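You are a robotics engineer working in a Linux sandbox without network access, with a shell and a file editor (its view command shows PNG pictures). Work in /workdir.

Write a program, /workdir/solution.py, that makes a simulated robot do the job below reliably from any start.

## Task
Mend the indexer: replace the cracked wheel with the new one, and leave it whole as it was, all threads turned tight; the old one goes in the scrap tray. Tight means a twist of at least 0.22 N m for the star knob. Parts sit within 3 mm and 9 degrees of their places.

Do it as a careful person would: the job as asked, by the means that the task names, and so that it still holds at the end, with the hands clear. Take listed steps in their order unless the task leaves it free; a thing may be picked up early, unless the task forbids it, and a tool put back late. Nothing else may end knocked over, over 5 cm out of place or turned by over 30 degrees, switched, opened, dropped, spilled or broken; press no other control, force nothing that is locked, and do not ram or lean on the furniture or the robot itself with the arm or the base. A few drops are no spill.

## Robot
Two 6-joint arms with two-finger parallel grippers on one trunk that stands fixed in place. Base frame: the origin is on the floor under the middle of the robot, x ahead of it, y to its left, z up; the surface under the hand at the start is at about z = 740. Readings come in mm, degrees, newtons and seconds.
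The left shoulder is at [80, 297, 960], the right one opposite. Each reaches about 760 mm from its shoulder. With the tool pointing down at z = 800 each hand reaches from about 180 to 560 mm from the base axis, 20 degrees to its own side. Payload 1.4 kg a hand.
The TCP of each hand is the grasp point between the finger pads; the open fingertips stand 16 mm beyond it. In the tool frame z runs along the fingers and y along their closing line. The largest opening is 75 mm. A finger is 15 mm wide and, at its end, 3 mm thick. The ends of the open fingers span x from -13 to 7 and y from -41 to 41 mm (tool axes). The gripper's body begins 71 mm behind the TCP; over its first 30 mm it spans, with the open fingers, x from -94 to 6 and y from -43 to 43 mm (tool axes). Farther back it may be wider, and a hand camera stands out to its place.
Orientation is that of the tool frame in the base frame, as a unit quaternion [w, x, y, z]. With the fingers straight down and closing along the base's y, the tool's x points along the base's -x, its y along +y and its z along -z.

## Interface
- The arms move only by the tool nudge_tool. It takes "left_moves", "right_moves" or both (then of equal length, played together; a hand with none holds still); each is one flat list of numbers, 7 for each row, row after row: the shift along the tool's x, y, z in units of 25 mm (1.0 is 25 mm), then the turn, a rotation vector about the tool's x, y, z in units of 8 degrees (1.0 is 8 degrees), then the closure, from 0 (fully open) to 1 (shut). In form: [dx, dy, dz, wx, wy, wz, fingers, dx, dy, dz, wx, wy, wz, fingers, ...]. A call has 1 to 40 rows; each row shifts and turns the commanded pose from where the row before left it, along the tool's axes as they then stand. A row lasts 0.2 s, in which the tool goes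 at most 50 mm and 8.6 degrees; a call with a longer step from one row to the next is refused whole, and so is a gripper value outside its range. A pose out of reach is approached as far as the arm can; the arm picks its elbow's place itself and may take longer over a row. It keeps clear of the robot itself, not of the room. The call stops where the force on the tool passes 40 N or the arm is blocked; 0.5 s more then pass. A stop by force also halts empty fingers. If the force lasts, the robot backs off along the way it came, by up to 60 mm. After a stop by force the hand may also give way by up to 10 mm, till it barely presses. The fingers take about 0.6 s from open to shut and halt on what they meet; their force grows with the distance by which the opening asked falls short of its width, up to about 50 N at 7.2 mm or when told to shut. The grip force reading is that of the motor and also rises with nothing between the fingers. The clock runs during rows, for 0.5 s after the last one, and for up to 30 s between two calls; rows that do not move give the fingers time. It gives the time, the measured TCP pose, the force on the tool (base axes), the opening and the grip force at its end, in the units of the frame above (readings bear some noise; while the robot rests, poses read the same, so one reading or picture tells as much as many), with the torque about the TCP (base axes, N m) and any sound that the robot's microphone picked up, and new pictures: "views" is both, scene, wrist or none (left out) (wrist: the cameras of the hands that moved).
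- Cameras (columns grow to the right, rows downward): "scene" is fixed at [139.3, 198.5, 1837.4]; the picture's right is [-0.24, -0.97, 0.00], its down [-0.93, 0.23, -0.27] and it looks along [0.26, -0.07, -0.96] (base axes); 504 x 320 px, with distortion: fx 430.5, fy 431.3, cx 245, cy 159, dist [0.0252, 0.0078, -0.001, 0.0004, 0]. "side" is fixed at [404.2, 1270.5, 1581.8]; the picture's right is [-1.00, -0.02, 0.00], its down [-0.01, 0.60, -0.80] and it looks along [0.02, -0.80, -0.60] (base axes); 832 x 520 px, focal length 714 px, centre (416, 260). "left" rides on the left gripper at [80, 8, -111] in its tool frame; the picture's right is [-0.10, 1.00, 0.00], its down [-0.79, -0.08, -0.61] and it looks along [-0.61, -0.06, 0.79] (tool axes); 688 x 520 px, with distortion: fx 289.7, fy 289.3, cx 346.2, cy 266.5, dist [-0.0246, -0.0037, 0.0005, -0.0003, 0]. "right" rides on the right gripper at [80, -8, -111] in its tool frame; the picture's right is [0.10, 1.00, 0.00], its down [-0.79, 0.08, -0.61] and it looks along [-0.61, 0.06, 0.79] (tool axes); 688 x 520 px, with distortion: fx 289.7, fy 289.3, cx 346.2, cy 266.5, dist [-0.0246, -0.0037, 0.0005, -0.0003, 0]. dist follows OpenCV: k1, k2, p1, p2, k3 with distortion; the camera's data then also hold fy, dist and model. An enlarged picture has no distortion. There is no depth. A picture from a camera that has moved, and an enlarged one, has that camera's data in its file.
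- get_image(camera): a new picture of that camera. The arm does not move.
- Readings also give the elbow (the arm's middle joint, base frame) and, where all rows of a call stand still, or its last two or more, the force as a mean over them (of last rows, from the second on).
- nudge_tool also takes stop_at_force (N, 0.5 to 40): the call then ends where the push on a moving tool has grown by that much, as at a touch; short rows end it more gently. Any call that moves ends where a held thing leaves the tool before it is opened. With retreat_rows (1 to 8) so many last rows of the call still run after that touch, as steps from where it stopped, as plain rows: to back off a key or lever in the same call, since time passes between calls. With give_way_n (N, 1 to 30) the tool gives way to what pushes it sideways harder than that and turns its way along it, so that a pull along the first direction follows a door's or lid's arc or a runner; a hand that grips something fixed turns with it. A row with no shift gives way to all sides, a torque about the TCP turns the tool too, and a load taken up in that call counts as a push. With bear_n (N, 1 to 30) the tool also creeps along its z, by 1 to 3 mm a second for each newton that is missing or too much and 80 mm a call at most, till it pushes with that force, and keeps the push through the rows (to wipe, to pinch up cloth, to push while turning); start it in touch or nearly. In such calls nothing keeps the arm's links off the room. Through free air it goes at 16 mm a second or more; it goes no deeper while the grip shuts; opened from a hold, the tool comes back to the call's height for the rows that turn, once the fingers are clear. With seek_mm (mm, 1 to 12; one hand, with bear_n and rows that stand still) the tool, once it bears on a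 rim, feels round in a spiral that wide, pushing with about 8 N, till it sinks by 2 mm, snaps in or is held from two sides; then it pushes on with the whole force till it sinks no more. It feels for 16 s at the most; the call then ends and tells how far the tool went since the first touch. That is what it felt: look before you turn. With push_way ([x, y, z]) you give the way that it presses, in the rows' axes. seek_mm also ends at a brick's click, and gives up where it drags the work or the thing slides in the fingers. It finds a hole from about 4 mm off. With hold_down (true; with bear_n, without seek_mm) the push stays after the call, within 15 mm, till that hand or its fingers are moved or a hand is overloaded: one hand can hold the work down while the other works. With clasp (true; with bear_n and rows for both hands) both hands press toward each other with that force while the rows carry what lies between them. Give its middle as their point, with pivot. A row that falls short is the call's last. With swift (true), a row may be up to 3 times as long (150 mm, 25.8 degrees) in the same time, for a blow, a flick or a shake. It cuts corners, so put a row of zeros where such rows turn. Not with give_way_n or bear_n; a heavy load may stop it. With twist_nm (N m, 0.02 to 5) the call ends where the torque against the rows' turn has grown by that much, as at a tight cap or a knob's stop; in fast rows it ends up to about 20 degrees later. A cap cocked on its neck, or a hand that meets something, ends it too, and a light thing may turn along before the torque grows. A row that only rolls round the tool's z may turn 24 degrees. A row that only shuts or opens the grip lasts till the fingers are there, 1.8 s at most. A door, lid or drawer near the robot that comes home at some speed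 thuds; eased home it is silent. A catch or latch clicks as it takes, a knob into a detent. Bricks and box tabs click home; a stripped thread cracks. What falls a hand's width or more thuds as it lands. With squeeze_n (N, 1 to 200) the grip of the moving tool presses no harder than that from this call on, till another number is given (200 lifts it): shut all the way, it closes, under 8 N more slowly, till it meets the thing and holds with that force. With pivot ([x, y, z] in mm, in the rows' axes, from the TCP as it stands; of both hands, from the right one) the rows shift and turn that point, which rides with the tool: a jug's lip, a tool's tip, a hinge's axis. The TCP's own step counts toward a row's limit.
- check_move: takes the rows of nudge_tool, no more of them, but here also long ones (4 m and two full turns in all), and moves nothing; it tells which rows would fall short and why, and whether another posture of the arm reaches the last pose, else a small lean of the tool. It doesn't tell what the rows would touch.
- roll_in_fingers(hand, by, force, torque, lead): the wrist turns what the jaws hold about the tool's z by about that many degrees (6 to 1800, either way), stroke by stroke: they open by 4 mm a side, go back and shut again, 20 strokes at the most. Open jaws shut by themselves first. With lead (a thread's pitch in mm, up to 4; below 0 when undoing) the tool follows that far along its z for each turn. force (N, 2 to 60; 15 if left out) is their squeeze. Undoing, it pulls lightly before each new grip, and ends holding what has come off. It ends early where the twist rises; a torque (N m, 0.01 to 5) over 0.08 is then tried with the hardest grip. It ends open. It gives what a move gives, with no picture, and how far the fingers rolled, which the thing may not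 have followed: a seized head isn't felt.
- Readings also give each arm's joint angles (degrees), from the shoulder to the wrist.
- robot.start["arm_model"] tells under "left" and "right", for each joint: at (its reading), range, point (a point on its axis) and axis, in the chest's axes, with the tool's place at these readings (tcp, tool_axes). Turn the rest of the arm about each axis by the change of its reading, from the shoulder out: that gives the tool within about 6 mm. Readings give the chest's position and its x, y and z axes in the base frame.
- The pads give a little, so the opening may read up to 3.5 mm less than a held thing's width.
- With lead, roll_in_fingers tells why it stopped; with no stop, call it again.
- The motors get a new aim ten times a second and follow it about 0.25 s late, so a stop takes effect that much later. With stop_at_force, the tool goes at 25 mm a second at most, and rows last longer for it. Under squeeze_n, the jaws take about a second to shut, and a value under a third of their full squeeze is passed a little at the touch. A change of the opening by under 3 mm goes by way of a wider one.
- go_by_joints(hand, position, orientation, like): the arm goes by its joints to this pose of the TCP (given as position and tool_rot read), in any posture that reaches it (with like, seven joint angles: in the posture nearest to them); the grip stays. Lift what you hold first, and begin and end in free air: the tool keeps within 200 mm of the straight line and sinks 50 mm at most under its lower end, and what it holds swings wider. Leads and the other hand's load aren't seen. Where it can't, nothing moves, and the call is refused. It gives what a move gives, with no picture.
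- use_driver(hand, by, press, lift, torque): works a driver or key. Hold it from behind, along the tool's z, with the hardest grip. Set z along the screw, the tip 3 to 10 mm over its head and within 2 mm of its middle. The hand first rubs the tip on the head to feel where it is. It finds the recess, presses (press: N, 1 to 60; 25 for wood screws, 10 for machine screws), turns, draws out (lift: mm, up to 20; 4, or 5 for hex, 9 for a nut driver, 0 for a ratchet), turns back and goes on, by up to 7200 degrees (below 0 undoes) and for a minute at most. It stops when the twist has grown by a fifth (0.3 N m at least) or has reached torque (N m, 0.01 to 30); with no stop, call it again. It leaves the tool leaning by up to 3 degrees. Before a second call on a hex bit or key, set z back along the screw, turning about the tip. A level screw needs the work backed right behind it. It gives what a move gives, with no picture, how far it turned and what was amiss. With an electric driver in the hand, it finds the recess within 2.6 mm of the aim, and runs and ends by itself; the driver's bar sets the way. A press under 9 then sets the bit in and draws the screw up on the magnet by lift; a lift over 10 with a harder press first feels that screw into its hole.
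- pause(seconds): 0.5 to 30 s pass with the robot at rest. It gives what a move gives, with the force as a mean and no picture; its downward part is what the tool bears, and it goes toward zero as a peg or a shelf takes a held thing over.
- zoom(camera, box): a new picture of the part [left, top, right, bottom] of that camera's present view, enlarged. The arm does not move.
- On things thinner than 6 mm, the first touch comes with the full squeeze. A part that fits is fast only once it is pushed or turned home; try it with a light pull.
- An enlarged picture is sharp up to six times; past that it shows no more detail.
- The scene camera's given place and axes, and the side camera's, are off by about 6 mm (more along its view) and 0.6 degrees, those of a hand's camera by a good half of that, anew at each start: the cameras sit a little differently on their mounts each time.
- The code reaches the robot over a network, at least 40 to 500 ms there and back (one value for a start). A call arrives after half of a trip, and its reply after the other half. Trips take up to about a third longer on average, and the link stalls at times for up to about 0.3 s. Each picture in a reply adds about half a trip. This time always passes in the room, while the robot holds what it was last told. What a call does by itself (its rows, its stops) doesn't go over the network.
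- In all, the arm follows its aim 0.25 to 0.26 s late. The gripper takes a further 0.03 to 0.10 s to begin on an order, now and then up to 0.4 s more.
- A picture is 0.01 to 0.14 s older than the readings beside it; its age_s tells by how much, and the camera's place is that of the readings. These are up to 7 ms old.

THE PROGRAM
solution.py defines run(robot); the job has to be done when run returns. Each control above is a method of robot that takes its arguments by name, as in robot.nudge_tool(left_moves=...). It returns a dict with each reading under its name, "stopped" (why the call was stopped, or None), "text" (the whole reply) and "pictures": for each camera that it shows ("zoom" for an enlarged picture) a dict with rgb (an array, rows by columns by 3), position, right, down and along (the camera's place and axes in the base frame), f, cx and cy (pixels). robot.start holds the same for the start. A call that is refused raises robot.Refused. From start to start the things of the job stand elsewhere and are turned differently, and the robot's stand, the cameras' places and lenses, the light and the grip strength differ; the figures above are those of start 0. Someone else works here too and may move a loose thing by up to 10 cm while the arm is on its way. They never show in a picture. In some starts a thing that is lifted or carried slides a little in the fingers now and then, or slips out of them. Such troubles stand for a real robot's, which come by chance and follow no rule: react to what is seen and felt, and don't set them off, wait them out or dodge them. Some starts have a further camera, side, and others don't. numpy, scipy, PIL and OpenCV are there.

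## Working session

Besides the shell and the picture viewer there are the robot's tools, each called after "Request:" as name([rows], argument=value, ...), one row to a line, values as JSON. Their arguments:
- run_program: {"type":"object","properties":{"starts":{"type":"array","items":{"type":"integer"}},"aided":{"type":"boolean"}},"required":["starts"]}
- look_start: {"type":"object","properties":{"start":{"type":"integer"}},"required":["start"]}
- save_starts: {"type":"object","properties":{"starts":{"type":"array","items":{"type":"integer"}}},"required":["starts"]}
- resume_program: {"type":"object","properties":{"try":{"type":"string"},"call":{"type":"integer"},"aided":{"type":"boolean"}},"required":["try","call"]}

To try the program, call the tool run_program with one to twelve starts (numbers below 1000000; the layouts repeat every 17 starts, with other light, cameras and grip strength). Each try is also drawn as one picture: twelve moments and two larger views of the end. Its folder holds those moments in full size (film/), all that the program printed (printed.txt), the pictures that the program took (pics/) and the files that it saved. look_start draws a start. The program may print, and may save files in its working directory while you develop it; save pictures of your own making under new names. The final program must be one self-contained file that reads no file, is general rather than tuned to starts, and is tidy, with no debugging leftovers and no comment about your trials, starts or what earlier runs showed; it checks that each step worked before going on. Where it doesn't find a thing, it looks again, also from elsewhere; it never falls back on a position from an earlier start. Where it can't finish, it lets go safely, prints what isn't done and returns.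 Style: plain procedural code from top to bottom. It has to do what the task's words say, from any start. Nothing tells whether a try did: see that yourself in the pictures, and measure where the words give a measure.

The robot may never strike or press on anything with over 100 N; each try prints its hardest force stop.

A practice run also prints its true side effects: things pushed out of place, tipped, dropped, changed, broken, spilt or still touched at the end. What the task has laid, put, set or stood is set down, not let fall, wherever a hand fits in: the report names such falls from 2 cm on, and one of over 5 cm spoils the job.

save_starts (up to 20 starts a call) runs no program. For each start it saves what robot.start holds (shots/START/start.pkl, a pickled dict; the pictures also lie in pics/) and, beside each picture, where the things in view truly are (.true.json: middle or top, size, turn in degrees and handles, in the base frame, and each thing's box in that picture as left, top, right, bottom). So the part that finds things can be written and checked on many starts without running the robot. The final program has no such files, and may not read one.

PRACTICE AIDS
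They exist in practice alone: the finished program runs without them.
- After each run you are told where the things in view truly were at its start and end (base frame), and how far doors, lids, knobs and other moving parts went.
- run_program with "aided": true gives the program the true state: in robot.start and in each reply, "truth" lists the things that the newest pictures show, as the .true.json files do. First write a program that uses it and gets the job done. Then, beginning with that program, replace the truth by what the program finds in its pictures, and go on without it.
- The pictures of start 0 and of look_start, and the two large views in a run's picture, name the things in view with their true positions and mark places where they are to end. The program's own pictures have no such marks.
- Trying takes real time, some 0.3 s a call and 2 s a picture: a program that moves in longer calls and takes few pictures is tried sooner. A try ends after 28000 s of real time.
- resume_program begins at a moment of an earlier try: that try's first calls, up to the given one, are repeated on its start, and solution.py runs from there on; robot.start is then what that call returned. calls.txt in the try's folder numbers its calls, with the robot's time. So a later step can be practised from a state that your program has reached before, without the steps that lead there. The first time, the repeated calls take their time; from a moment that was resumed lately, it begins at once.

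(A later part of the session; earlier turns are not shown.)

```bash
cd /workdir; cat src/[a-z]_*.py > solution.py; wc -l solution.py; ls runs | tail -15; grep ===== runs/035_start88/log.txt | head -60
```

```text
1746 solution.py
034_start86
034_start88
034_start94
035_start108
035_start72
035_start76
035_start80
035_start81
035_start82
035_start83
035_start84
035_start85
035_start86
035_start88
035_start94
===== get_ready cpu 0
===== set_aside star knob left cpu 10
===== set_aside washer left cpu 16
===== set_aside timing cam left cpu 17
===== set_aside pocket wheel left cpu 19
===== set_aside spacer left cpu 20
===== scrap cpu 21
===== put_on new wheel cpu 26
===== put_on spacer cpu 28
===== put_on pocket wheel cpu 30
===== put_on timing cam cpu 32
===== NEAR BEAM
===== set_aside pocket wheel left cpu 33
===== set_aside spacer left cpu 34
===== set_aside new wheel left cpu 36
===== put_on new wheel cpu 37
===== set_aside new wheel left cpu 39
===== put_on new wheel cpu 41
===== set_aside new wheel left cpu 42
===== put_on new wheel cpu 44
===== set_aside new wheel left cpu 45
===== put_on new wheel cpu 47
===== set_aside new wheel left cpu 49
===== put_on new wheel cpu 50
===== set_aside new wheel left cpu 52
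===== put_on new wheel cpu 53
```

```bash
cd /workdir; cat src/h_job.py
```

```text
# ---------------------------------------------------------------- the knob

PITCH = 1.25
THREAD = 8.0  # the knob rests on the start of the thread this far over its seat
TWIST = 0.4  # N m as the motors read it; their friction is the margin over the 0.22 asked for
PROOF = 8.0  # turned this far past a seated knob, the wrist presses harder than TWIST
UNDO, DO_UP = 1, -1


def knob_height(bench, hand):
    return placed(hand, bench.knob)[2, 3] - TABLE - bench.knob.seat


def on_stud(bench, hand):
    """Whether the knob is down on the stud, where its thread may have taken."""
    knob = placed(hand, bench.knob)
    return off_shaft(bench, knob) < 5 and tilt_of(knob) < 8 and -3 < knob_height(bench, hand) < THREAD + 2.5


def on_knob(bench, height, yaw, lean):
    """Tool pose that holds the knob at a height over its seat."""
    place = bench.base.pose[:3, 3] + [0, 0, bench.knob.seat + height + bench.knob.shape.grip + lean / 16]
    return pointing_down(place, yaw, lean)


def wrist_range(bench, hand, lean):
    """The widest run of directions that the tool can face on the knob."""
    runs, run = [(0, 0)], []
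    for yaw in bearing_of(hand, bench.base.pose[:2, 3]) + spaced(112, 8):
        run = [*run, yaw] if room_at(hand, on_knob(bench, THREAD + 8, yaw, lean)) > 2.5 else []
        runs += [(run[0], run[-1])] if run else []
    return max(runs, key=np.ptp)


def stroke_plan(bench, hand, way):
    """The lean of the tool, and the directions that it faces at the start and the end of a stroke."""
    lean = max(LEANS[:4], key=lambda lean: min(np.ptp(wrist_range(bench, hand, lean)), 240) - 6 * lean)
    return (lean, *wrist_range(bench, hand, lean)[::way])


def turns_to(bench, hand, yaw):
    """Steps of a turn about the shaft, from the way that the tool faces to yaw, through the wrist's middle."""
    bearing = bearing_of(hand, bench.base.pose[:2, 3])
    return np.linspace(0, wrap(yaw - bearing) - wrap(facing(tool_pose(hand)) - bearing), 13)[1:]


def grip_knob(bench, hand, yaw, lean):
    """Bring the open hand round to face yaw, grip the knob, and return its height over its seat."""
    knob = bench.knob
    if off_shaft(bench, tool_pose(hand)) > 10 or tool_pose(hand)[2, 3] > CLEAR - 15:
        go_over(hand, on_knob(bench, 0, yaw, lean))
        set_gap(hand, FULL_GAP)
        look_for(bench, hand, knob, SEATED * [1, 1, 1, 1, 1, 4])
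        settle(hand, on_knob(bench, knob_height(bench, hand) + 22, yaw, lean), 2.5, 4.0)
        move(hand, on_knob(bench, knob_height(bench, hand), yaw, lean), step=8)
    else:
        height, start = knob_height(bench, hand), facing(tool_pose(hand))
        move(hand, *[on_knob(bench, height, start + by, lean) for by in turns_to(bench, hand, yaw)], turn=20)
    knob.pose = upright(*bench.base.pose[:2, 3], knob.pose[2, 3], yaw_of(knob.pose))
    look_for(bench, hand, knob, SEATED * [1, 1, 1, 1, 1, 2])
    height = knob_height(bench, hand)
    settle(hand, on_knob(bench, height, yaw, lean), 2.0, 2.0)
    grasp(hand, knob, 60)
    return height


def turn_knob(bench, hand, yaw, push, rate, **options):
    """Turn the gripped knob along its thread, aiming push lower, until the tool faces yaw."""
    knob = placed(hand, bench.knob)
    goals = [upright(*bench.base.pose[:2, 3], knob[2, 3] - push + PITCH * by / 360, yaw_of(knob) + by)
             for by in turns_to(bench, hand, yaw)]
    return move(hand, *[goal @ inv(bench.knob.pose) for goal in goals], turn=rate, free=False, **options)


def comes_off(hand):
    """Try the gripped knob with a light pull."""
    before = tool_pose(hand)
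    move(hand, raised(before, 8), step=5, free=False)
    return tool_pose(hand)[2, 3] - before[2, 3] > 3


def unscrew(bench, hand):
    """Turn the knob, stroke by stroke, until a pull takes it off; one that is found high up is pulled first."""
    lean, start, end = stroke_plan(bench, hand, UNDO)
    for stroke in range(30):
        high = grip_knob(bench, hand, start, lean) > THREAD - 2.2
        if not high:
            turn_knob(bench, hand, end, -0.5, 18)
        elif stroke:
            turn_knob(bench, hand, end, -0.5, 10, twist_nm=TWIST)
        if high and comes_off(hand):
            return lift(bench, hand)
        let_go(hand)
    raise Trouble("the knob does not come off")


def start_thread(bench, hand):
    """Set the knob on the stud and give it a first turn, so that the thread takes."""
    thread_on(bench, hand, bench.knob.seat + THREAD)
    turn_knob(bench, hand, wrist_range(bench, hand, lean_on(bench.knob))[0], 3, 7, twist_nm=TWIST)
    let_go(hand)


def turn_down(bench, hand, end, height):
    """Give the gripped knob one stroke, and tell whether it came to a stop where it withstands the twist."""
    for _ in range(3):
        reply = turn_knob(bench, hand, end, 3 if height > THREAD - 1.5 else 1, 4 if height < 1 else 14, twist_nm=TWIST)
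        if not reply["stopped"] or turns_to(bench, hand, end)[-1] > -PROOF:
            break
        turn_knob(bench, hand, facing(tool_pose(hand)) - PROOF, 1, 2)
        if take_reading(hand, hand.robot.pause(seconds=0.6))[hand.name + "_ft_torque"][2] > TWIST:
            return True
    return False


def tighten(bench, hand):
    """Turn the knob down, stroke by stroke, and tell whether it got tight on its seat."""
    lean, start, end = stroke_plan(bench, hand, DO_UP)
    for stroke in range(30):
        height = grip_knob(bench, hand, start, lean)
        tight = turn_down(bench, hand, end, height)
        let_go(hand)
        if tight or stroke > 5 and height > THREAD - 1.2:
            return height < 1.6
    return False


# ---------------------------------------------------------------- the job

SETBACKS = 7  # troubles in a row before giving up
MOST_STEPS = 70


def other_hand(bench, hand):
    return bench.left if hand is bench.right else bench.right


def take_over(bench, hand):
    """Clear the way for a hand."""
    if bench.working is not hand:
        stand_by(other_hand(bench, hand))
        bench.working = hand
    if bench.base.pose is not None:
        wake(bench, hand)
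    return hand


def get_ready(bench):
    bench.base.pose = None
    take_over(bench, bench.left)
    find_indexer(bench)
    survey(bench)


def search(bench, thing):
    """Find a thing again, and strike it from the stack if it no longer sits there."""
    first = bench.right if thing is bench.tray else bench.working
    if not any(find(bench, take_over(bench, hand), thing) for hand in (first, other_hand(bench, first))):
        raise Trouble(f"the {thing.name} was not found")
    if thing in bench.stack and not (on_stud(bench, first) if thing is bench.knob else is_seated(bench, thing)):
        bench.stack.remove(thing)


def set_aside(bench, part, hand):
    take_over(bench, hand)
    if part is bench.knob and on_stud(bench, hand):
        unscrew(bench, hand)
    else:
        pick(bench, hand, part)
    park(bench, hand)


def hand_over(bench, part, taker):
    """Have the other hand lay a part where the taker reaches it."""
    giver = take_over(bench, other_hand(bench, taker))
    pick(bench, giver, part)
    reach = reach_to(taker, CELLS)
    park(bench, giver, np.where(reach < 520, 3 * np.maximum(reach, 420), np.inf))


def places_in_tray(bench, hand, in_tool, offsets=(0, -10, -20)):
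    """Poses for the cracked wheel in the scrap tray, at offsets from its middle away from the hand's stand."""
    middle = bench.tray.pose[:2, 3]
    places = [(*middle + offset * heading(bearing_of(hand, middle)), TABLE + 4) for offset in offsets]
    return [(cost + 4 * k, goal) for k, place in enumerate(places) for cost, goal in any_turn(hand, place, in_tool)]


def lay_in_tray(bench, hand):
    """Carry the cracked wheel to the scrap tray, look whether that has stayed in its place, and set it down."""
    wheel, tray, stayed = hand.load, bench.tray, False
    for _ in range(6):
        goal = best_placing(bench, hand, wheel, wheel.pose, places_in_tray(bench, hand, wheel.pose))[1]
        if goal is None:
            raise Trouble(f"the {hand.name} hand does not reach into the scrap tray")
        go_over(hand, goal @ inv(wheel.pose))
        if stayed:
            set_down(bench, hand, goal)
            rise(hand)
            break
        before = tray.pose
        stayed = find(bench, hand, tray) and norm(tray.pose[:2, 3] - before[:2, 3]) < 20
    if hand.load or not find(bench, hand, tray) or abs(carry(inv(tray.pose), wheel.pose[:3, 3])).max() > 42:
        raise Trouble("the cracked wheel does not lie in the scrap tray")
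    bench.scrapped = True


def scrap(bench):
    """Take the cracked wheel to the scrap tray in one go if a hand reaches both with ease, else by way of the table."""
    wheel, hands = bench.cracked, (bench.left, bench.right)
    goals = {hand: partial(places_in_tray, bench, hand, offsets=[12]) for hand in hands}
    costs = {hand: plan_grip(bench, hand, wheel, goals[hand])[0] for hand in hands}
    hand = min(hands, key=costs.get)
    shared = (reach_to(bench.left, CELLS) < 470) & (reach_to(bench.right, CELLS) < 470) & (CELLS[..., 0] > 270)
    if costs[hand] == np.inf or costs[hand] > 22 and wheel in bench.stack and room_for(bench, wheel)[shared].max() > 20:
        return hand_over(bench, wheel, min(hands, key=lambda hand: reach_to(hand, bench.tray.pose[:2, 3])))
    pick(bench, take_over(bench, hand), wheel, goals[hand])
    lay_in_tray(bench, hand)


def put_on(bench, part):
    hand = bench.left
    if not can_grip(bench, hand, part):
        return hand_over(bench, part, hand)
    pick(bench, take_over(bench, hand), part, partial(seatings, bench, hand, part))
    if part.shape is WHEEL_BACK:
        raise Trouble(f"the {part.name} is upside down")
    if part.shape is KNOB_BACK:
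        return roll_over(bench, hand)
    if lean_on(part) < -8:  # such a grip gives too poor a view for threading, so take it anew elsewhere
        return park(bench, hand)
    if part is bench.knob:
        start_thread(bench, hand)
    else:
        thread_on(bench, hand, part.seat)
        let_go(hand)
        part.pose = upright(*raised(bench.base.pose, part.seat)[:3, 3], yaw_of(part.pose))
        move(hand, raised(tool_pose(hand), 20), step=8)
        look_for(bench, hand, part, SEATED)
        if not is_seated(bench, part):
            raise Trouble(f"the {part.name} is not on its seat")
    bench.stack.append(part)


def fasten(bench):
    hand = take_over(bench, bench.left)
    bench.tight = tighten(bench, hand)
    if not bench.tight:
        unscrew(bench, hand)
        raise Trouble("the knob does not run down to its seat")


def next_step(bench):
    """What is to be done next, going by where things are."""
    if bench.off_board is None:
        return partial(get_ready, bench)
    for thing in (bench.cracked, *bench.kept, bench.new, bench.tray):
        if thing.lost or thing.pose is None:
            return partial(search, bench, thing)
    strays = [part for part in lying_about(bench) if part is not bench.tray and on_plate(bench, part.pose, 10)]
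    for part in strays:
        for hand in (bench.left, bench.right):
            if can_grip(bench, hand, part):
                return partial(set_aside, bench, part, hand)
    if bench.stack and bench.stack[-1] is not bench.cracked and (strays or bench.cracked in bench.stack):
        return partial(set_aside, bench, bench.stack[-1], bench.left)
    if not bench.scrapped:
        return partial(scrap, bench)
    if bench.knob not in bench.stack:
        return partial(put_on, bench, [bench.new, *bench.kept][len(bench.stack)])
    return partial(fasten, bench)


def recover(bench):
    """After trouble: free the fingers, take the hand up, and put down what it holds."""
    hand = bench.working or bench.left
    if hand.load is bench.knob and on_stud(bench, hand):
        let_go(hand)
    if not hand.load and hand.gap < 20:
        set_gap(hand, 50)
    if hand.load:
        pull_off(bench, hand)
    rise(hand)
    if hand.load:
        stand_by(hand)
        look(bench, hand, hand.load, GRIPPED)
        park(bench, hand)


def worked(robot, step):
    try:
        step()
        return True
    except (Trouble, robot.Refused) as trouble:
        print("Trouble:", trouble)
        return False


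def report(bench):
    undone = [] if bench.scrapped else ["the cracked wheel is not in the scrap tray"]
    undone += [f"the {part.name} is not on the shaft" for part in (bench.new, *bench.kept) if part not in bench.stack]
    print("The indexer is mended." if bench.tight else "Not done: " + ", ".join(undone or ["the knob is not tight"]))


def run(robot):
    bench, setbacks = make_bench(robot), 0
    for _ in range(MOST_STEPS):
        if bench.tight or setbacks == SETBACKS:
            break
        ready = not setbacks or worked(robot, partial(recover, bench))
        setbacks = 0 if ready and worked(robot, next_step(bench)) else setbacks + 1
    if any(worked(robot, partial(recover, bench)) for _ in range(3)):
        worked(robot, partial(stand_by, bench.working or bench.left))
    report(bench)
```

```bash
cd /workdir; cat src/f_bench.py
```

```text
# ---------------------------------------------------------------- what is on the bench

STUD_TOP = 133.0
CLEAR = TABLE + 174.0  # at this height of the TCP, fingers and load pass over the stud
BENCH_ENDS = (-400.0, 630.0)  # a searching hand stays between these y, clear of the walls
STEADY = np.array([0.3, 0.3, 0.5, 0.2, 0.2, 2.5])
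SEATED = np.array([1.0, 1.0, 3.0, 1.0, 1.0, 4.0])
LOOSE = np.array([8.0, 8.0, 4.0, 0.3, 0.3, 6.0])
ASKEW = np.array([8.0, 8.0, 15.0, 10.0, 10.0, 8.0])
GRIPPED = np.array([2.0, 2.0, 2.0, 2.5, 2.5, 3.0])


def make_thing(name, shape, colour=None, seat=0.0):
    """A thing on the bench; seat is its height on the shaft, tried holds the grips that did not get it."""
    return Record(name=name, shape=shape, colour=colour, seat=seat, tried=[],
                  pose=None, held=False, lost=False, spread=np.zeros(6), match=0.0, seen=0)


def make_bench(robot):
    cracked, new = make_thing("cracked wheel", WHEEL, TAN, 50), make_thing("new wheel", WHEEL, WHITE, 50)
    kept = [make_thing("spacer", SPACER, GREY, 69), make_thing("pocket wheel", WHEEL, PURPLE, 81),
            make_thing("timing cam", CAM, GREEN, 100), make_thing("washer", WASHER, BRASS, 110),
            make_thing("star knob", KNOB, BLACK, 118)]
    return Record(left=make_hand(robot, "left"), right=make_hand(robot, "right"), working=None,
                  base=make_thing("indexer", BASE), tray=make_thing("scrap tray", TRAY, RED),
                  cracked=cracked, new=new, kept=kept, knob=kept[-1], stack=[cracked, *kept],
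                  scrapped=False, tight=False,
                  bare=np.zeros(CELLS.shape[:2], bool), pale=np.zeros(CELLS.shape[:2], bool), off_board=None)


def off_shaft(bench, pose):
    return norm(pose[:2, 3] - bench.base.pose[:2, 3])


def indexer(bench, without=None):
    """The base and the parts that are on it, each turned as last seen within its play on the shaft."""
    seated = [part for part in bench.stack if part is not without]
    for part in seated:
        if part is bench.knob:
            part.spread = SEATED
        else:
            play = 0 if part.pose is None else wrap(yaw_of(part.pose) - yaw_of(bench.base.pose), 90)
            part.pose = bench.base.pose @ upright(0, 0, part.seat, np.clip(play, -6, 6) * (part.shape.period > 0))
            part.spread = STEADY * [1, 1, 1, 1, 1, part.shape.period > 0]
    return [bench.base, *seated]


def lying_about(bench):
    things = [bench.tray, bench.cracked, bench.new, *bench.kept]
    return [thing for thing in things if thing.pose is not None and not thing.held and thing not in bench.stack]


def on_plate(bench, pose, margin=0.0):
    return (abs(carry(inv(bench.base.pose), pose[:3, 3])[:2]) < BASE.solids[0].outline.max(0) + margin).all()


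def chart(bench, hand, picture):
    """Note from a picture where the table is bare, and where a big pale board, the leaflet, stands."""
    pixels, shown = top_view(hand, picture, CELLS, TABLE, indexer(bench))
    tints = (sample(picture["tints"], pixels) - table_tint(hand, picture))[shown]
    bench.bare[shown] = (norm(tints[:, :2], axis=1) < 0.085) & (tints[:, 2] < 0.35)
    bench.pale[shown] = ~bench.bare[shown] & (norm(tints[:, :2], axis=1) < 0.4) & (tints[:, 2] > -0.1)
    board = cv2.morphologyEx(bench.pale.astype(np.uint8), cv2.MORPH_CLOSE, np.ones((5, 5)))
    board = cv2.morphologyEx(board, cv2.MORPH_OPEN, np.ones((15, 15)))
    board[CELLS[..., 0] < bench.base.pose[0, 3] + 100] = 0
    bench.off_board = CELL * (cv2.distanceTransform(1 - board, cv2.DIST_L2, 3).clip(0, 99)
                              - cv2.distanceTransform(board, cv2.DIST_L2, 3))


def screen(thing):
    """A thing that is not fitted itself, but hides what is behind it."""
    shape = Record(edges=np.zeros((0, 6)), solids=thing.shape.solids)
    return Record(shape=shape, pose=thing.pose, held=thing.held, spread=np.zeros(6))


def fits_better(one, other):
    return one.seen * one.match ** 0.5 > 1.07 * other.seen * other.match ** 0.5


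def seen_flat(hand, thing):
    """Whether a thing was recognised from straight above, where neither a lean nor the side that is up shows."""
    ray = camera_pose(hand)[:3, 3] - thing.pose[:3, 3]
    return recognised(thing) and norm(ray[:2]) < 0.22 * ray[2]


def tumble(hand, pictures, thing, others):
    """Try whether a loose thing fits the pictures better leaning on something, or the other way up."""
    def middle(shape):
        return frame((0, 0, (shape.solids[0].bottom + shape.solids[0].top) / 2))

    leans = [(*tilt * heading(way), 0) for tilt, step in ((0, 360), (20, 90), (40, 60)) for way in range(0, 360, step)]
    shapes = [thing.shape, *([OTHER_SIDE[thing.shape]] if thing.shape in OTHER_SIDE else [])]
    centre, calibration = levelled(thing.pose @ middle(thing.shape)), (hand.calibration, hand.doubt)
    for lean in leans:
        for shape in shapes:
            trial = Record(shape=shape, pose=centre @ frame(turn=lean) @ inv(middle(shape)), held=False,
                           spread=ASKEW * [1, 1, 1, 1, 1, shape.period > 0])
            fit(hand, pictures, [trial, *map(screen, others)], (6, 4, 3, 2, 1.2, 0.8))
            hand.calibration, hand.doubt = calibration
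            if trial.match > 0.72 and fits_better(trial, thing):
                vars(thing).update(vars(trial))
        if thing.match > 0.8:
            return


def look(bench, hand, thing, spread):
    """Fit a thing, with the indexer if it is near, to new pictures, and return the thing's pose in the room."""
    if thing.held:  # the fingers keep it midway between them
        thing.pose = frame((0, -carry(thing.pose, (0, 0, thing.shape.height / 2))[1], 0)) @ thing.pose
    whole, pose, shape = photograph(hand), placed(hand, thing), thing.shape
    others = indexer(bench, thing) if off_shaft(bench, pose) < 50 else []
    things = [thing, *others, *([hand.load] if hand.load and not thing.held else [])]
    reach = max(shape.radius + 14, 32)
    pictures = [enlarge(hand, carry(pose, grid([-reach, reach], [-reach, reach], [0, shape.height]))), whole]
    thing.spread = spread * [1, 1, 1, 1, 1, shape.period > 0]
    if others:
        shifts = grid(spaced(9, 1.5), spaced(9, 1.5), [0], [0], [0], [0])
        realign(hand, pictures[1], things, bench.base.pose, shifts, 1.5)
    first = thing.pose
    fit(hand, pictures, things)
    if thing.match < 0.75:
        before = Record(**vars(thing))
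        thing.pose = first
        if thing.held:
            scan(hand, pictures[0], things, grid(spaced(8, 2), [0], spaced(10, 2), [0], spaced(25, 5), [0]), 2.5)
        else:
            yaws = spaced(shape.period / 2, 6)
            slack = np.minimum(1.2 * spread, 10)
            scan(hand, pictures[0], things, grid(*[spaced(s, 2) for s in slack[:2]], [0], [0], [0], yaws), 2.5)
        fit(hand, pictures, things, (4, 3, 2, 1.2, 0.8))
        if not fits_better(thing, before):
            vars(thing).update(vars(before))
    if spread is LOOSE and (thing.match < 0.75 or shape in OTHER_SIDE) and not seen_flat(hand, thing):
        tumble(hand, pictures, thing, things[1:])
    if others and bench.base.match < 0.45 and off_shaft(bench, tool_pose(hand)) < 80:
        hand.doubt = hand.doubt + np.diag(CALIBRATION_SPREAD ** 2) / 50
        lock_on(bench, hand, whole)
        raise Trouble("the indexer is not seen where it should be")
    return placed(hand, thing)


def recognised(thing):
    return thing.match > 0.55 and thing.seen > 30


def look_for(bench, hand, thing, spread):
    look(bench, hand, thing, spread)
    if not recognised(thing):
        thing.lost = True
        raise Trouble(f"the {thing.name} is not where it was")


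def lookout(hand, bearing, radius=310.0):
    return pointing_down((*hand.points[0, :2] + radius * heading(bearing), TABLE + 225), bearing)


def view_of(hand, thing, turn):
    place = thing.pose[:2, 3]
    return pointing_down((*place, CLEAR + 25), bearing_of(hand, place) + turn)


def over(hand, tool):
    return within_reach(hand, raised(tool, max(CLEAR - tool[2, 3], 0)))


def rise(hand):
    """Go straight up until fingers and load clear everything."""
    for _ in range(3):
        tool = tool_pose(hand)
        if tool[2, 3] > CLEAR - 7:
            return
        low = tool[2, 3] < CLEAR - 50
        way = [within_reach(hand, raised(tool, 30))] if low else []
        move(hand, *way, over(hand, tool), step=10 if hand.load else 20)
    if tool_pose(hand)[2, 3] < CLEAR - 12:
        raise Trouble(f"the {hand.name} hand does not come up")


def go_over(hand, tool):
    rise(hand)
    travel(hand, over(hand, tool))


def stand_by(hand):
    go_over(hand, lookout(hand, 20 * np.sign(hand.points[0, 1]), 270))


def lock_on(bench, hand, picture):
    """Calibrate a hand on the indexer from a rough start: on its plate first, then on all of it."""
    things = indexer(bench)
    before, doubt = hand.calibration.copy(), hand.doubt
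    plate = raised(bench.base.pose, 13)
    realign(hand, picture, things, plate, grid(spaced(40, 4), spaced(40, 4), [0], [0], [0], spaced(6, 3)), 4)
    fit(hand, [picture], [bench.base, *map(screen, things[1:])], (12, 9, 6, 4, 2, 1.2))
    hand.doubt = doubt
    realign(hand, picture, things, plate, grid([0], [0], [0], spaced(5, 0.5), spaced(5, 0.5), [0]), 1)
    fit(hand, [picture], things, (3, 2, 1.5, 1.2))
    if bench.base.match > 0.65 and bench.base.seen > 50:
        return True
    hand.calibration, hand.doubt = before, doubt
    return False


def sight_indexer(bench, hand):
    """Look for the pocket wheel, and round it for the orange sensor, which tells how the indexer is turned."""
    picture, wheel = photograph(hand), bench.kept[1]
    orange = likeness(hand, picture, ORANGE)
    pose = sightings(hand, picture, wheel, TABLE + wheel.seat, tool_pose(hand)[:2, 3], 100)[0][1]
    turned = [raised(pose, -wheel.seat) @ upright(0, 0, 0, 90 * k) for k in range(4)]
    patches = [carry(base, grid(spaced(18, 2), 66 + spaced(14, 2), [110]))[None, :, :2] for base in turned]
    shares = [sample(orange, top_view(hand, picture, patch, TABLE + 110)[0]).mean() for patch in patches]
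    bench.base.pose = turned[np.argmax(shares)]
    for part in bench.stack:
        part.pose = raised(bench.base.pose, part.seat)
    return max(shares) > 0.06 and lock_on(bench, hand, picture)


def find_indexer(bench):
    """Find the indexer, calibrate the left hand on it, and place it by the arm's readings near its start."""
    hand, wheel = bench.left, bench.kept[1]
    views = [lookout(hand, bearing, radius) for radius in (340, 400, 260) for bearing in (-30, -5, -55, 20, -80, 45)]
    for view in views:
        go_over(hand, view)
        hand.calibrated = hand.calibrated or calibrate_camera(hand)
        score, pose = sightings(hand, photograph(hand), wheel, TABLE + wheel.seat, view[:2, 3], 330)[0]
        if hand.calibrated and score > 0.25:
            go_over(hand, pointing_down((*pose[:2, 3], TABLE + 205), bearing_of(hand, pose[:2, 3]) - 70))
            if sight_indexer(bench, hand):
                break
    else:
        raise Trouble("the indexer was not found")
    place = bench.base.pose[:3, 3]
    for turn in (0, 70):
        go_over(hand, pointing_down(place + [0, 0, 190], bearing_of(hand, place) + turn))
        if not lock_on(bench, hand, photograph(hand)):
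            raise Trouble("the indexer was not recognised from near by")
    seen_from = tool_pose(hand)
    hand.calibration[0] = 0
    hand.calibration[6:8] = (hand.home - forward(hand, hand.zero + hand.calibration[:6])[0])[:2, 3]
    for thing in indexer(bench):
        thing.pose = tool_pose(hand) @ inv(seen_from) @ thing.pose


def survey(bench):
    """Chart the table, and note roughly where the new wheel and the scrap tray are."""
    hand, best = bench.left, {}
    for bearing in (-60, -32, -4, 24, 52):
        go_over(hand, lookout(hand, bearing))
        picture = photograph(hand)
        chart(bench, hand, picture)
        for thing in (bench.new, bench.tray):
            score, pose = sightings(hand, picture, thing, TABLE + 2, tool_pose(hand)[:2, 3], 330)[0]
            if score > best.get(thing.name, 0.45 if thing is bench.new else 0.15):
                best[thing.name], thing.pose = score, pose
    if bench.tray.pose is not None:
        go_over(hand, view_of(hand, bench.tray, 75))
        chart(bench, hand, photograph(hand))
        sight(bench, hand, bench.tray)


def wake(bench, hand):
    """Calibrate the second hand when it is first needed."""
    bearing = bearing_of(hand, bench.base.pose[:2, 3])
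    for turn in (0, -18, 18, -36, 36):
        if not hand.calibrated:
            go_over(hand, lookout(hand, bearing + turn, 370))
            set_gap(hand, FULL_GAP)
            hand.calibrated = calibrate_camera(hand) and lock_on(bench, hand, photograph(hand))
    if not hand.calibrated:
        raise Trouble(f"the {hand.name} hand could not be calibrated")


def sight(bench, hand, thing):
    """Look for a thing in what the hand's camera shows, on the table and on each level of the indexer."""
    picture, last, shape = photograph(hand), thing.pose, thing.shape
    found = sightings(hand, picture, thing, TABLE + 2, tool_pose(hand)[:2, 3], 300)
    if thing is bench.tray:
        score, pose = found[0]
        stayed = last is not None and norm(pose[:2, 3] - last[:2, 3]) < 20
        thing.pose = pose if score > 0.55 or stayed and score > 0.3 else last
        return thing.pose is not last
    twins = [other.pose for other in lying_about(bench) if other.shape.radius == shape.radius and not other.lost]
    found = [(score, pose) for score, pose in found
             if not on_plate(bench, pose) and all(norm(pose[:2, 3] - twin[:2, 3]) > 20 for twin in twins)]
    if off_shaft(bench, tool_pose(hand)) < 300:
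        tops = {part.seat + solid.top for part in indexer(bench, thing)[-2:] for solid in part.shape.solids}
        for level in tops | {13.0, 44.0, thing.seat}:
            found += sightings(hand, picture, thing, TABLE + level, bench.base.pose[:2, 3], 110)
    tried = []
    for score, pose in sorted(found, key=lambda sighting: -sighting[0]):
        if score > 0.35 and len(tried) < 6 and all(norm((pose - other)[:3, 3]) > 24 for other in tried):
            tried.append(pose)
            before = hand.calibration.copy(), hand.doubt
            thing.pose = pose
            look(bench, hand, thing, LOOSE)
            if thing.match > 0.72 and thing.seen > 40 and abs(thing.pose[2, 3] - pose[2, 3]) < 40:
                return True
            (hand.calibration, hand.doubt), thing.shape = before, shape
    thing.pose = last
    return False


def find(bench, hand, thing):
    """Find a thing that is not where it was: from where the hand is, from over its last place, then all round."""
    thing.lost = True
    views = [lookout(hand, bearing * np.sign(hand.points[0, 1]), radius)
             for radius, bearings in ((320, range(-75, 76, 25)), (210, range(75, -76, -30)), (400, range(-60, 76, 25)))
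             for bearing in bearings]
    views = [view for view in views if BENCH_ENDS[0] < view[1, 3] < BENCH_ENDS[1]]
    if thing.pose is not None:
        views[:0] = [view_of(hand, thing, turn) for turn in (75, -75, 0)]
    for view in [None, *(view for view in views if drawn_in(hand, view) is not None)]:
        if view is not None:
            go_over(hand, view)
        if sight(bench, hand, thing):
            thing.lost = False
            return True
    return False
```

```bash
cd /workdir; cat src/g_handle.py
```

```text
# ---------------------------------------------------------------- planning grips

SQUEEZE = 35.0
BEAM_MIDDLE, BEAM_HALF = np.array([30, 0, 815]), np.array([120, 430, 35])  # the beam that carries the arms
PADS = frame((0, 0, 8))  # where the fingers touch a part, in the tool's frame
OPENING = 18.0  # the open fingers are this much wider than the part


@cache
def hand_points(gap):
    """Points on the outside of the gripper's body, the camera, the wrist and the fingers, in the tool's frame."""
    points = [grid(np.linspace(-95, 10, 11), spaced(66, 11), [-58]),
              grid(np.linspace(20, 105, 9), spaced(27, 9), [-88]),
              grid(np.linspace(-140, -80, 7), spaced(30, 10), [-165])]
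    for z in np.linspace(13, -50, 9):
        back, thick = np.interp(-z, [-13, 14, 62], [-4, -33, -85]), np.interp(-z, [-13, 14, 62], [3.5, 8.5, 29])
        points.append(grid(np.linspace(back, 7, 7), np.outer([-1, 1], [gap / 2, gap / 2 + thick]).ravel(), [z]))
    return np.vstack(points)


def distances(pose, solid, points):
    """How far points are beside a solid's plan, and how far above its top."""
    own = carry(inv(pose), points)
    return sample(solid.beside, (own[None, :, :2] - solid.corner) * 4)[0], own[:, 2] - solid.top


def clearance(bench, part, tool):
    """Least distance from the opened hand to what stands round the part that it grips."""
    points = carry(tool, hand_points(part.shape.width + OPENING))
    if points[:, 2].min() < TABLE - 2:
        return 0.0
    cells = (points[None, :, :2] - CELLS[0, 0]) / CELL
    least = max((sample(bench.off_board, cells)[0] + 0.5 * (points[:, 2] - TABLE)).min(), 4)
    in_tray = bench.tray.pose is not None and norm(bench.tray.pose[:2, 3] - tool[:2, 3]) < 85
    things = [thing for thing in lying_about(bench) if thing is not part and not (thing is bench.tray and in_tray)]
    obstacles = [(bench.base.pose, solid) for solid in BASE.solids[:5]]
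    if off_shaft(bench, tool) > 12:
        things, obstacles = things + indexer(bench, part), []
    for pose, solid in obstacles + [(thing.pose, solid) for thing in things for solid in thing.shape.solids]:
        beside, above = distances(pose, solid, points)
        least = min(least, np.maximum(beside, 3 * above + 3).min())
    return least


def off_beam(hand, part, tool):
    """Least distance from the robot's beam to the opened hand and its camera's line of sight; below zero inside."""
    sight_line = np.linspace(PADS[:3, 3], CAMERA_MOUNTS[hand.name][:3, 3], 12)
    points = carry(tool, np.vstack([hand_points(part.shape.width + OPENING), sight_line]))
    beyond = abs(points - BEAM_MIDDLE) - BEAM_HALF
    return (norm(np.maximum(beyond, 0), axis=1) + np.minimum(beyond.max(1), 0)).min()


def overhung(bench, part):
    """Whether something of the indexer is in the way of lifting a part that lies beside the shaft."""
    rim = carry(part.pose, part.shape.edges[:, :3])
    gaps = [distances(thing.pose, solid, rim)[0].min() for thing in indexer(bench, part) for solid in thing.shape.solids
            if thing.pose[2, 3] + solid.bottom > rim[:, 2].max() - 3]
    return off_shaft(bench, part.pose) > 12 and min(gaps, default=1) < 0.5


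def strain(bench, hand, part, tool):
    """How awkward it is to hold a part with this tool pose; infinite if it cannot be done."""
    lift = CLEAR - tool[2, 3] if off_shaft(bench, tool) < 12 else 40
    room = room_at(hand, tool)
    if room > 2.5:
        room = min(room, room_at(hand, raised(tool, lift)) + 1)
    gap = clearance(bench, part, tool) if room > 2.5 else 0
    if gap < 3:
        return np.inf
    return max(10 - room, 0) ** 2 / 4 + 0.6 * max(20 - gap, 0) + 3 * max(25 - off_beam(hand, part, tool), 0)


def best_placing(bench, hand, part, in_tool, goals):
    """Of several (cost, pose) for a held part, the best, with the strain added to its cost."""
    best = np.inf, None
    for cost, goal in sorted(goals, key=lambda option: option[0]):
        if cost < best[0]:
            cost += strain(bench, hand, part, goal @ inv(in_tool))
            best = (cost, goal) if cost < best[0] else best
    return best


def any_turn(hand, place, in_tool):
    """Upright poses at a place; those cost least for which the wrist stays near its middle."""
    goals = [upright(*place, yaw) for yaw in range(0, 360, 15)]
    rolls = [abs(wrap(facing(goal @ inv(in_tool)) - bearing_of(hand, place))) for goal in goals]
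    return [(roll / 40, goal) for roll, goal in zip(rolls, goals) if roll < 112]


def seatings(bench, hand, part, in_tool):
    """The poses in which a part can sit on the shaft; its former one costs least."""
    seat = raised(bench.base.pose, part.seat)
    if part.shape.period != 90:
        return any_turn(hand, seat[:3, 3], in_tool)
    return [(5 * (k > 0 and part is not bench.new), seat @ upright(0, 0, 0, 90 * k)) for k in range(4)]


def grip_pose(part, yaw, lean, above=0.0):
    pose = part.pose if tilt_of(part.pose) > 4 else levelled(part.pose)
    height = part.shape.grip - PADS[2, 3] + max(lean / 14, -lean / 5) + above
    return pose @ pointing_down((0, 0, height), yaw, lean) @ inv(PADS)


def lean_on(part):
    """The lean of the tool on a part that it holds."""
    return -np.degrees(np.arcsin(part.pose[0, 2]))


def plan_grip(bench, hand, part, goals=None):
    """The least cost of gripping a part and taking it on to one of goals(in_tool), and that grip's (yaw, lean)."""
    best = np.inf, None
    for lean in () if overhung(bench, part) else part.shape.leans:
        hopeless = set()
        for yaw in part.shape.yaws:
            tool = grip_pose(part, yaw, lean)
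            extra = lean - part.shape.leans[0]
            cost = max(0.8 * extra, -2 * extra) + abs(wrap(facing(tool) - facing(tool_pose(hand)))) / 50
            cost += 15 * sum(is_near(tool, failed, 15, 40) for failed in part.tried)
            cost += strain(bench, hand, part, tool) if cost < best[0] and yaw % 90 not in hopeless else np.inf
            if cost < best[0] and goals:
                in_tool = inv(tool) @ part.pose
                cost += best_placing(bench, hand, part, in_tool, goals(in_tool))[0]
                hopeless |= {yaw % 90} if cost == np.inf else set()
            if cost < best[0]:
                best = cost, (yaw, lean)
    return best


def can_grip(bench, hand, part):
    return plan_grip(bench, hand, part)[1] is not None


def room_for(bench, part):
    """A map of how much bare table a part would have all round it."""
    bare = bench.bare.copy()
    for thing in [bench.base, *lying_about(bench)]:
        own = carry(inv(thing.pose), np.insert(CELLS, 2, TABLE, axis=-1))[..., :2]
        outline = thing.shape.solids[0].outline
        bare &= (abs(own) > abs(outline).max(0) + 4).any(-1) | (norm(own, axis=-1) > thing.shape.radius + 4)
    return cv2.distanceTransform(bare.astype(np.uint8), cv2.DIST_L2, 5) * CELL - part.shape.radius


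def free_spot(bench, hand, part, in_tool, cost, also):
    """A pose on the bare table for a part that is held so, and also so, where the map of costs is low."""
    room = room_for(bench, part)
    cost = np.where(room > 16, cost + 3 * np.maximum(45 - room, 0), np.inf)
    cost += 6 * np.maximum(BEAM_MIDDLE[0] + BEAM_HALF[0] + 120 - CELLS[..., 0], 0)
    cost += 2 * np.maximum(abs(reach_to(hand, CELLS) - 340) - 90, 0)
    best = np.inf, None
    for _ in range(25):
        index = np.unravel_index(np.argmin(cost), cost.shape)
        if cost[index] >= best[0]:
            break
        goals = [(roll + sum(strain(bench, hand, part, goal @ inv(other)) for other in also), goal)
                 for roll, goal in any_turn(hand, (*CELLS[index], TABLE), in_tool)]
        awkward, goal = best_placing(bench, hand, part, in_tool, goals)
        best = min(best, (cost[index] + 10 * awkward, goal), key=lambda option: option[0])
        cost[norm(CELLS - CELLS[index], axis=-1) < 22] = np.inf
    if best[1] is None:
        raise Trouble(f"there is no room on the table for the {part.name}")
    return best[1]


# ---------------------------------------------------------------- picking and placing

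def grasp(hand, part, squeeze=SQUEEZE):
    if carry(inv(part.pose), tool_pose(hand)[:3, 3])[2] > part.shape.grip + 7:
        raise Trouble(f"the fingers do not come down beside the {part.name}")
    set_gap(hand, 0, squeeze_n=squeeze)
    if not -6 < hand.gap - part.shape.width < 2:
        set_gap(hand, part.shape.width + OPENING)
        raise Trouble(f"the fingers missed the {part.name}")
    hand.load, part.pose, part.held = part, inv(tool_pose(hand)) @ part.pose, True


def let_go(hand):
    send(hand, [hand.joints])
    set_gap(hand, disown(hand).shape.width + OPENING)


def pick(bench, hand, part, goals=None):
    """Go to a part, grip it and lift it clear."""
    for _ in range(4):
        grip = plan_grip(bench, hand, part, goals)[1] or plan_grip(bench, hand, part)[1]
        if grip is None:
            raise Trouble(f"the {hand.name} hand cannot get at the {part.name}")
        planned = grip_pose(part, *grip)
        part.tried.append(planned)
        go_over(hand, planned)
        set_gap(hand, part.shape.width + OPENING)
        move(hand, raised(planned, min(40, max(CLEAR - planned[2, 3], 25))), step=20)
        look_for(bench, hand, part, SEATED if off_shaft(bench, part.pose) < 6 else LOOSE)
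        if is_near(grip_pose(part, *grip), planned, 15, 10):
            break
    else:
        raise Trouble(f"the {part.name} does not stay in one place")
    settle(hand, grip_pose(part, *grip, 20), 2.5, 4.0)
    move(hand, grip_pose(part, *grip, 5), step=6)
    look_for(bench, hand, part, SEATED)
    settle(hand, grip_pose(part, *grip), 1.2, 1.0)
    grasp(hand, part)
    lift(bench, hand)
    part.tried.clear()


def pull_off(bench, hand):
    """Take a load that is on the shaft up over the stud, with too light a pull to lift the indexer."""
    tool, part = tool_pose(hand), hand.load
    way = TABLE + STUD_TOP + 6 - placed(hand, part)[2, 3]
    if off_shaft(bench, tool) < 12 and way > 4:
        if move(hand, raised(tool, way), step=5, free=False, stop_at_force=13)["stopped"]:
            let_go(hand)
            raise Trouble(f"the {part.name} does not come off the shaft")
    if part in bench.stack:
        bench.stack.remove(part)


def lift(bench, hand):
    pull_off(bench, hand)
    rise(hand)
    check_load(bench, hand)


def check_load(bench, hand):
    pose = look(bench, hand, hand.load, GRIPPED)
    if not recognised(hand.load):
        raise Trouble(f"the {hand.load.name} is not seen well in the hand")
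    return pose


def set_down(bench, hand, goal):
    """Lower the load until it bears on what is under it, let go, and see where it stands."""
    part = hand.load
    move(hand, raised(goal, 20) @ inv(part.pose), step=20)
    look(bench, hand, part, GRIPPED)
    move(hand, raised(goal, 2) @ inv(part.pose), step=6, free=False)
    for depth in range(2, 22, 4):
        height = tool_pose(hand)[2, 3]
        move(hand, raised(goal, -depth) @ inv(part.pose), step=5, free=False)
        if height - tool_pose(hand)[2, 3] < 1.8:
            break
    if placed(hand, part)[2, 3] > goal[2, 3] + 8:
        raise Trouble(f"the {part.name} does not come down to its place")
    let_go(hand)
    part.pose = upright(*part.pose[:2, 3], goal[2, 3], yaw_of(part.pose))
    move(hand, within_reach(hand, raised(tool_pose(hand), 35)), step=12)
    look_for(bench, hand, part, LOOSE)


def go_to_free_spot(bench, hand, in_tool, cost=None, also=()):
    """Carry the load over bare table: near the indexer, but leaving free what both hands reach."""
    part = hand.load
    if cost is None:
        cost = np.maximum(norm(CELLS - bench.base.pose[:2, 3], axis=-1), 170)
        cost += np.clip(600 - reach_to(bench.right, CELLS), 0, 40) * 4
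    for _ in range(4):
        goal = free_spot(bench, hand, part, in_tool, cost, also)
        go_over(hand, goal @ inv(in_tool))
        chart(bench, hand, photograph(hand))
        if bench.bare[norm(CELLS - goal[:2, 3], axis=-1) < part.shape.radius + 10].mean() > 0.97:
            return goal
    raise Trouble(f"no bare place was found for the {part.name}")


def park(bench, hand, cost=None):
    set_down(bench, hand, go_to_free_spot(bench, hand, hand.load.pose, cost))


def swung(hand, lean, up=0.0):
    """The tool's pose, leaning that much more about the pads, and raised."""
    return raised(tool_pose(hand) @ PADS @ frame(turn=(0, -lean, 0)) @ inv(PADS), up)


def roll_over(bench, hand):
    """Right the knob from its back by two swings of the wrist; between them it stands on its edge."""
    knob = hand.load
    tool, again = (pointing_down((0, 0, 16), 0, lean) @ inv(PADS) for lean in (-34, 40))
    spot = go_to_free_spot(bench, hand, inv(tool), also=[inv(again)])
    move(hand, spot @ frame((-25, 0, 35)) @ tool, step=15)
    set_gap(hand, 0, squeeze_n=4)
    move(hand, spot @ frame((-25, 0, 1)) @ tool, spot @ tool, step=7, free=False)
    on_edge = swung(hand, tilt_of(placed(hand, knob)) - 90) @ knob.pose
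    let_go(hand)
    knob.pose, knob.lost = on_edge, True
    move(hand, swung(hand, 74, 4))
    look_for(bench, hand, knob, ASKEW)
    settle(hand, frame(carry(knob.pose, (0, 0, 8)) - (tool_pose(hand) @ PADS)[:3, 3]) @ tool_pose(hand), 1.5, 1.5)
    grasp(hand, knob)
    move(hand, swung(hand, 0, 15), swung(hand, -72, 15), step=8)
    set_gap(hand, 0, squeeze_n=4)
    move(hand, swung(hand, 0, -23), step=5, free=False)
    let_go(hand)
    knob.shape, knob.pose = KNOB, spot
    move(hand, within_reach(hand, raised(tool_pose(hand), 35)), step=12)


def line_up(bench, hand, goal):
    """Bring the load to goal in free air, by eye."""
    for slack in (0.9, 1.2, 1.5, 2.0, 3.0):
        miss = difference(goal, check_load(bench, hand))
        if norm(miss[:2]) < slack and abs(miss[2]) < 3 and norm(miss[3:]) < 0.3 + slack:
            return
        settle(hand, goal @ inv(hand.load.pose), slack, 2.0)
    raise Trouble(f"the {hand.load.name} could not be lined up with the shaft")


def feel_round(hand, middle, radius, turn):
    """Spiral the load out and in again about a pose, rocking it a little."""
    changes = [np.sin(np.radians(way / 6)) * np.array([*heading(way) * radius, 0, *heading(1.7 * way) * turn / 3,
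                                                       heading(0.6 * way)[1] * turn]) for way in range(0, 1081, 30)]
    move(hand, *[displaced(middle, change) @ inv(hand.load.pose) for change in changes], step=1.8, turn=2, free=False)


def slide_down(bench, hand, goal, slack):
    """Push the load down the shaft to goal, feeling for the way if it sticks."""
    part = hand.load
    for attempt in range(4):
        if attempt:
            stuck = raised(goal, placed(hand, part)[2, 3] - goal[2, 3] - 3.3)
            feel_round(hand, stuck, 3 + attempt / 2, 1 + 2.5 * attempt * (part.shape.period == 90))
        move(hand, raised(goal, -3 - 3 * attempt) @ inv(part.pose), step=5, free=False, stop_at_force=16)
        if check_load(bench, hand)[2, 3] - goal[2, 3] < slack:
            return
    raise Trouble(f"the {part.name} sticks on the shaft")


def thread_on(bench, hand, rest):
    """Take the load over the stud and down the shaft until its underside is at the height rest."""
    part = hand.load
    goal = best_placing(bench, hand, part, part.pose, seatings(bench, hand, part, part.pose))[1]
    if goal is None:
        raise Trouble(f"the {part.name} is held so that it cannot be put on")
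    foot = raised(goal, -part.seat)
    go_over(hand, raised(foot, STUD_TOP + 16) @ inv(part.pose))
    line_up(bench, hand, raised(foot, STUD_TOP + 5))
    slide_down(bench, hand, raised(foot, max(rest, 127)), 2.5)
    if rest < 101:
        slide_down(bench, hand, raised(foot, 102), 2.5)
    if rest < 120:
        slide_down(bench, hand, raised(foot, rest), 1.3)


def is_seated(bench, part):
    miss = difference(raised(bench.base.pose, part.seat), part.pose)
    turned = abs(wrap(yaw_of(part.pose) - yaw_of(bench.base.pose), 90)) if part.shape.period == 90 else 0
    in_place = norm(miss[:2]) < 2.5 and abs(miss[2]) < 2.5 and tilt_of(part.pose) < 4 and turned < 6
    return recognised(part) and in_place and part.shape is not WHEEL_BACK
```

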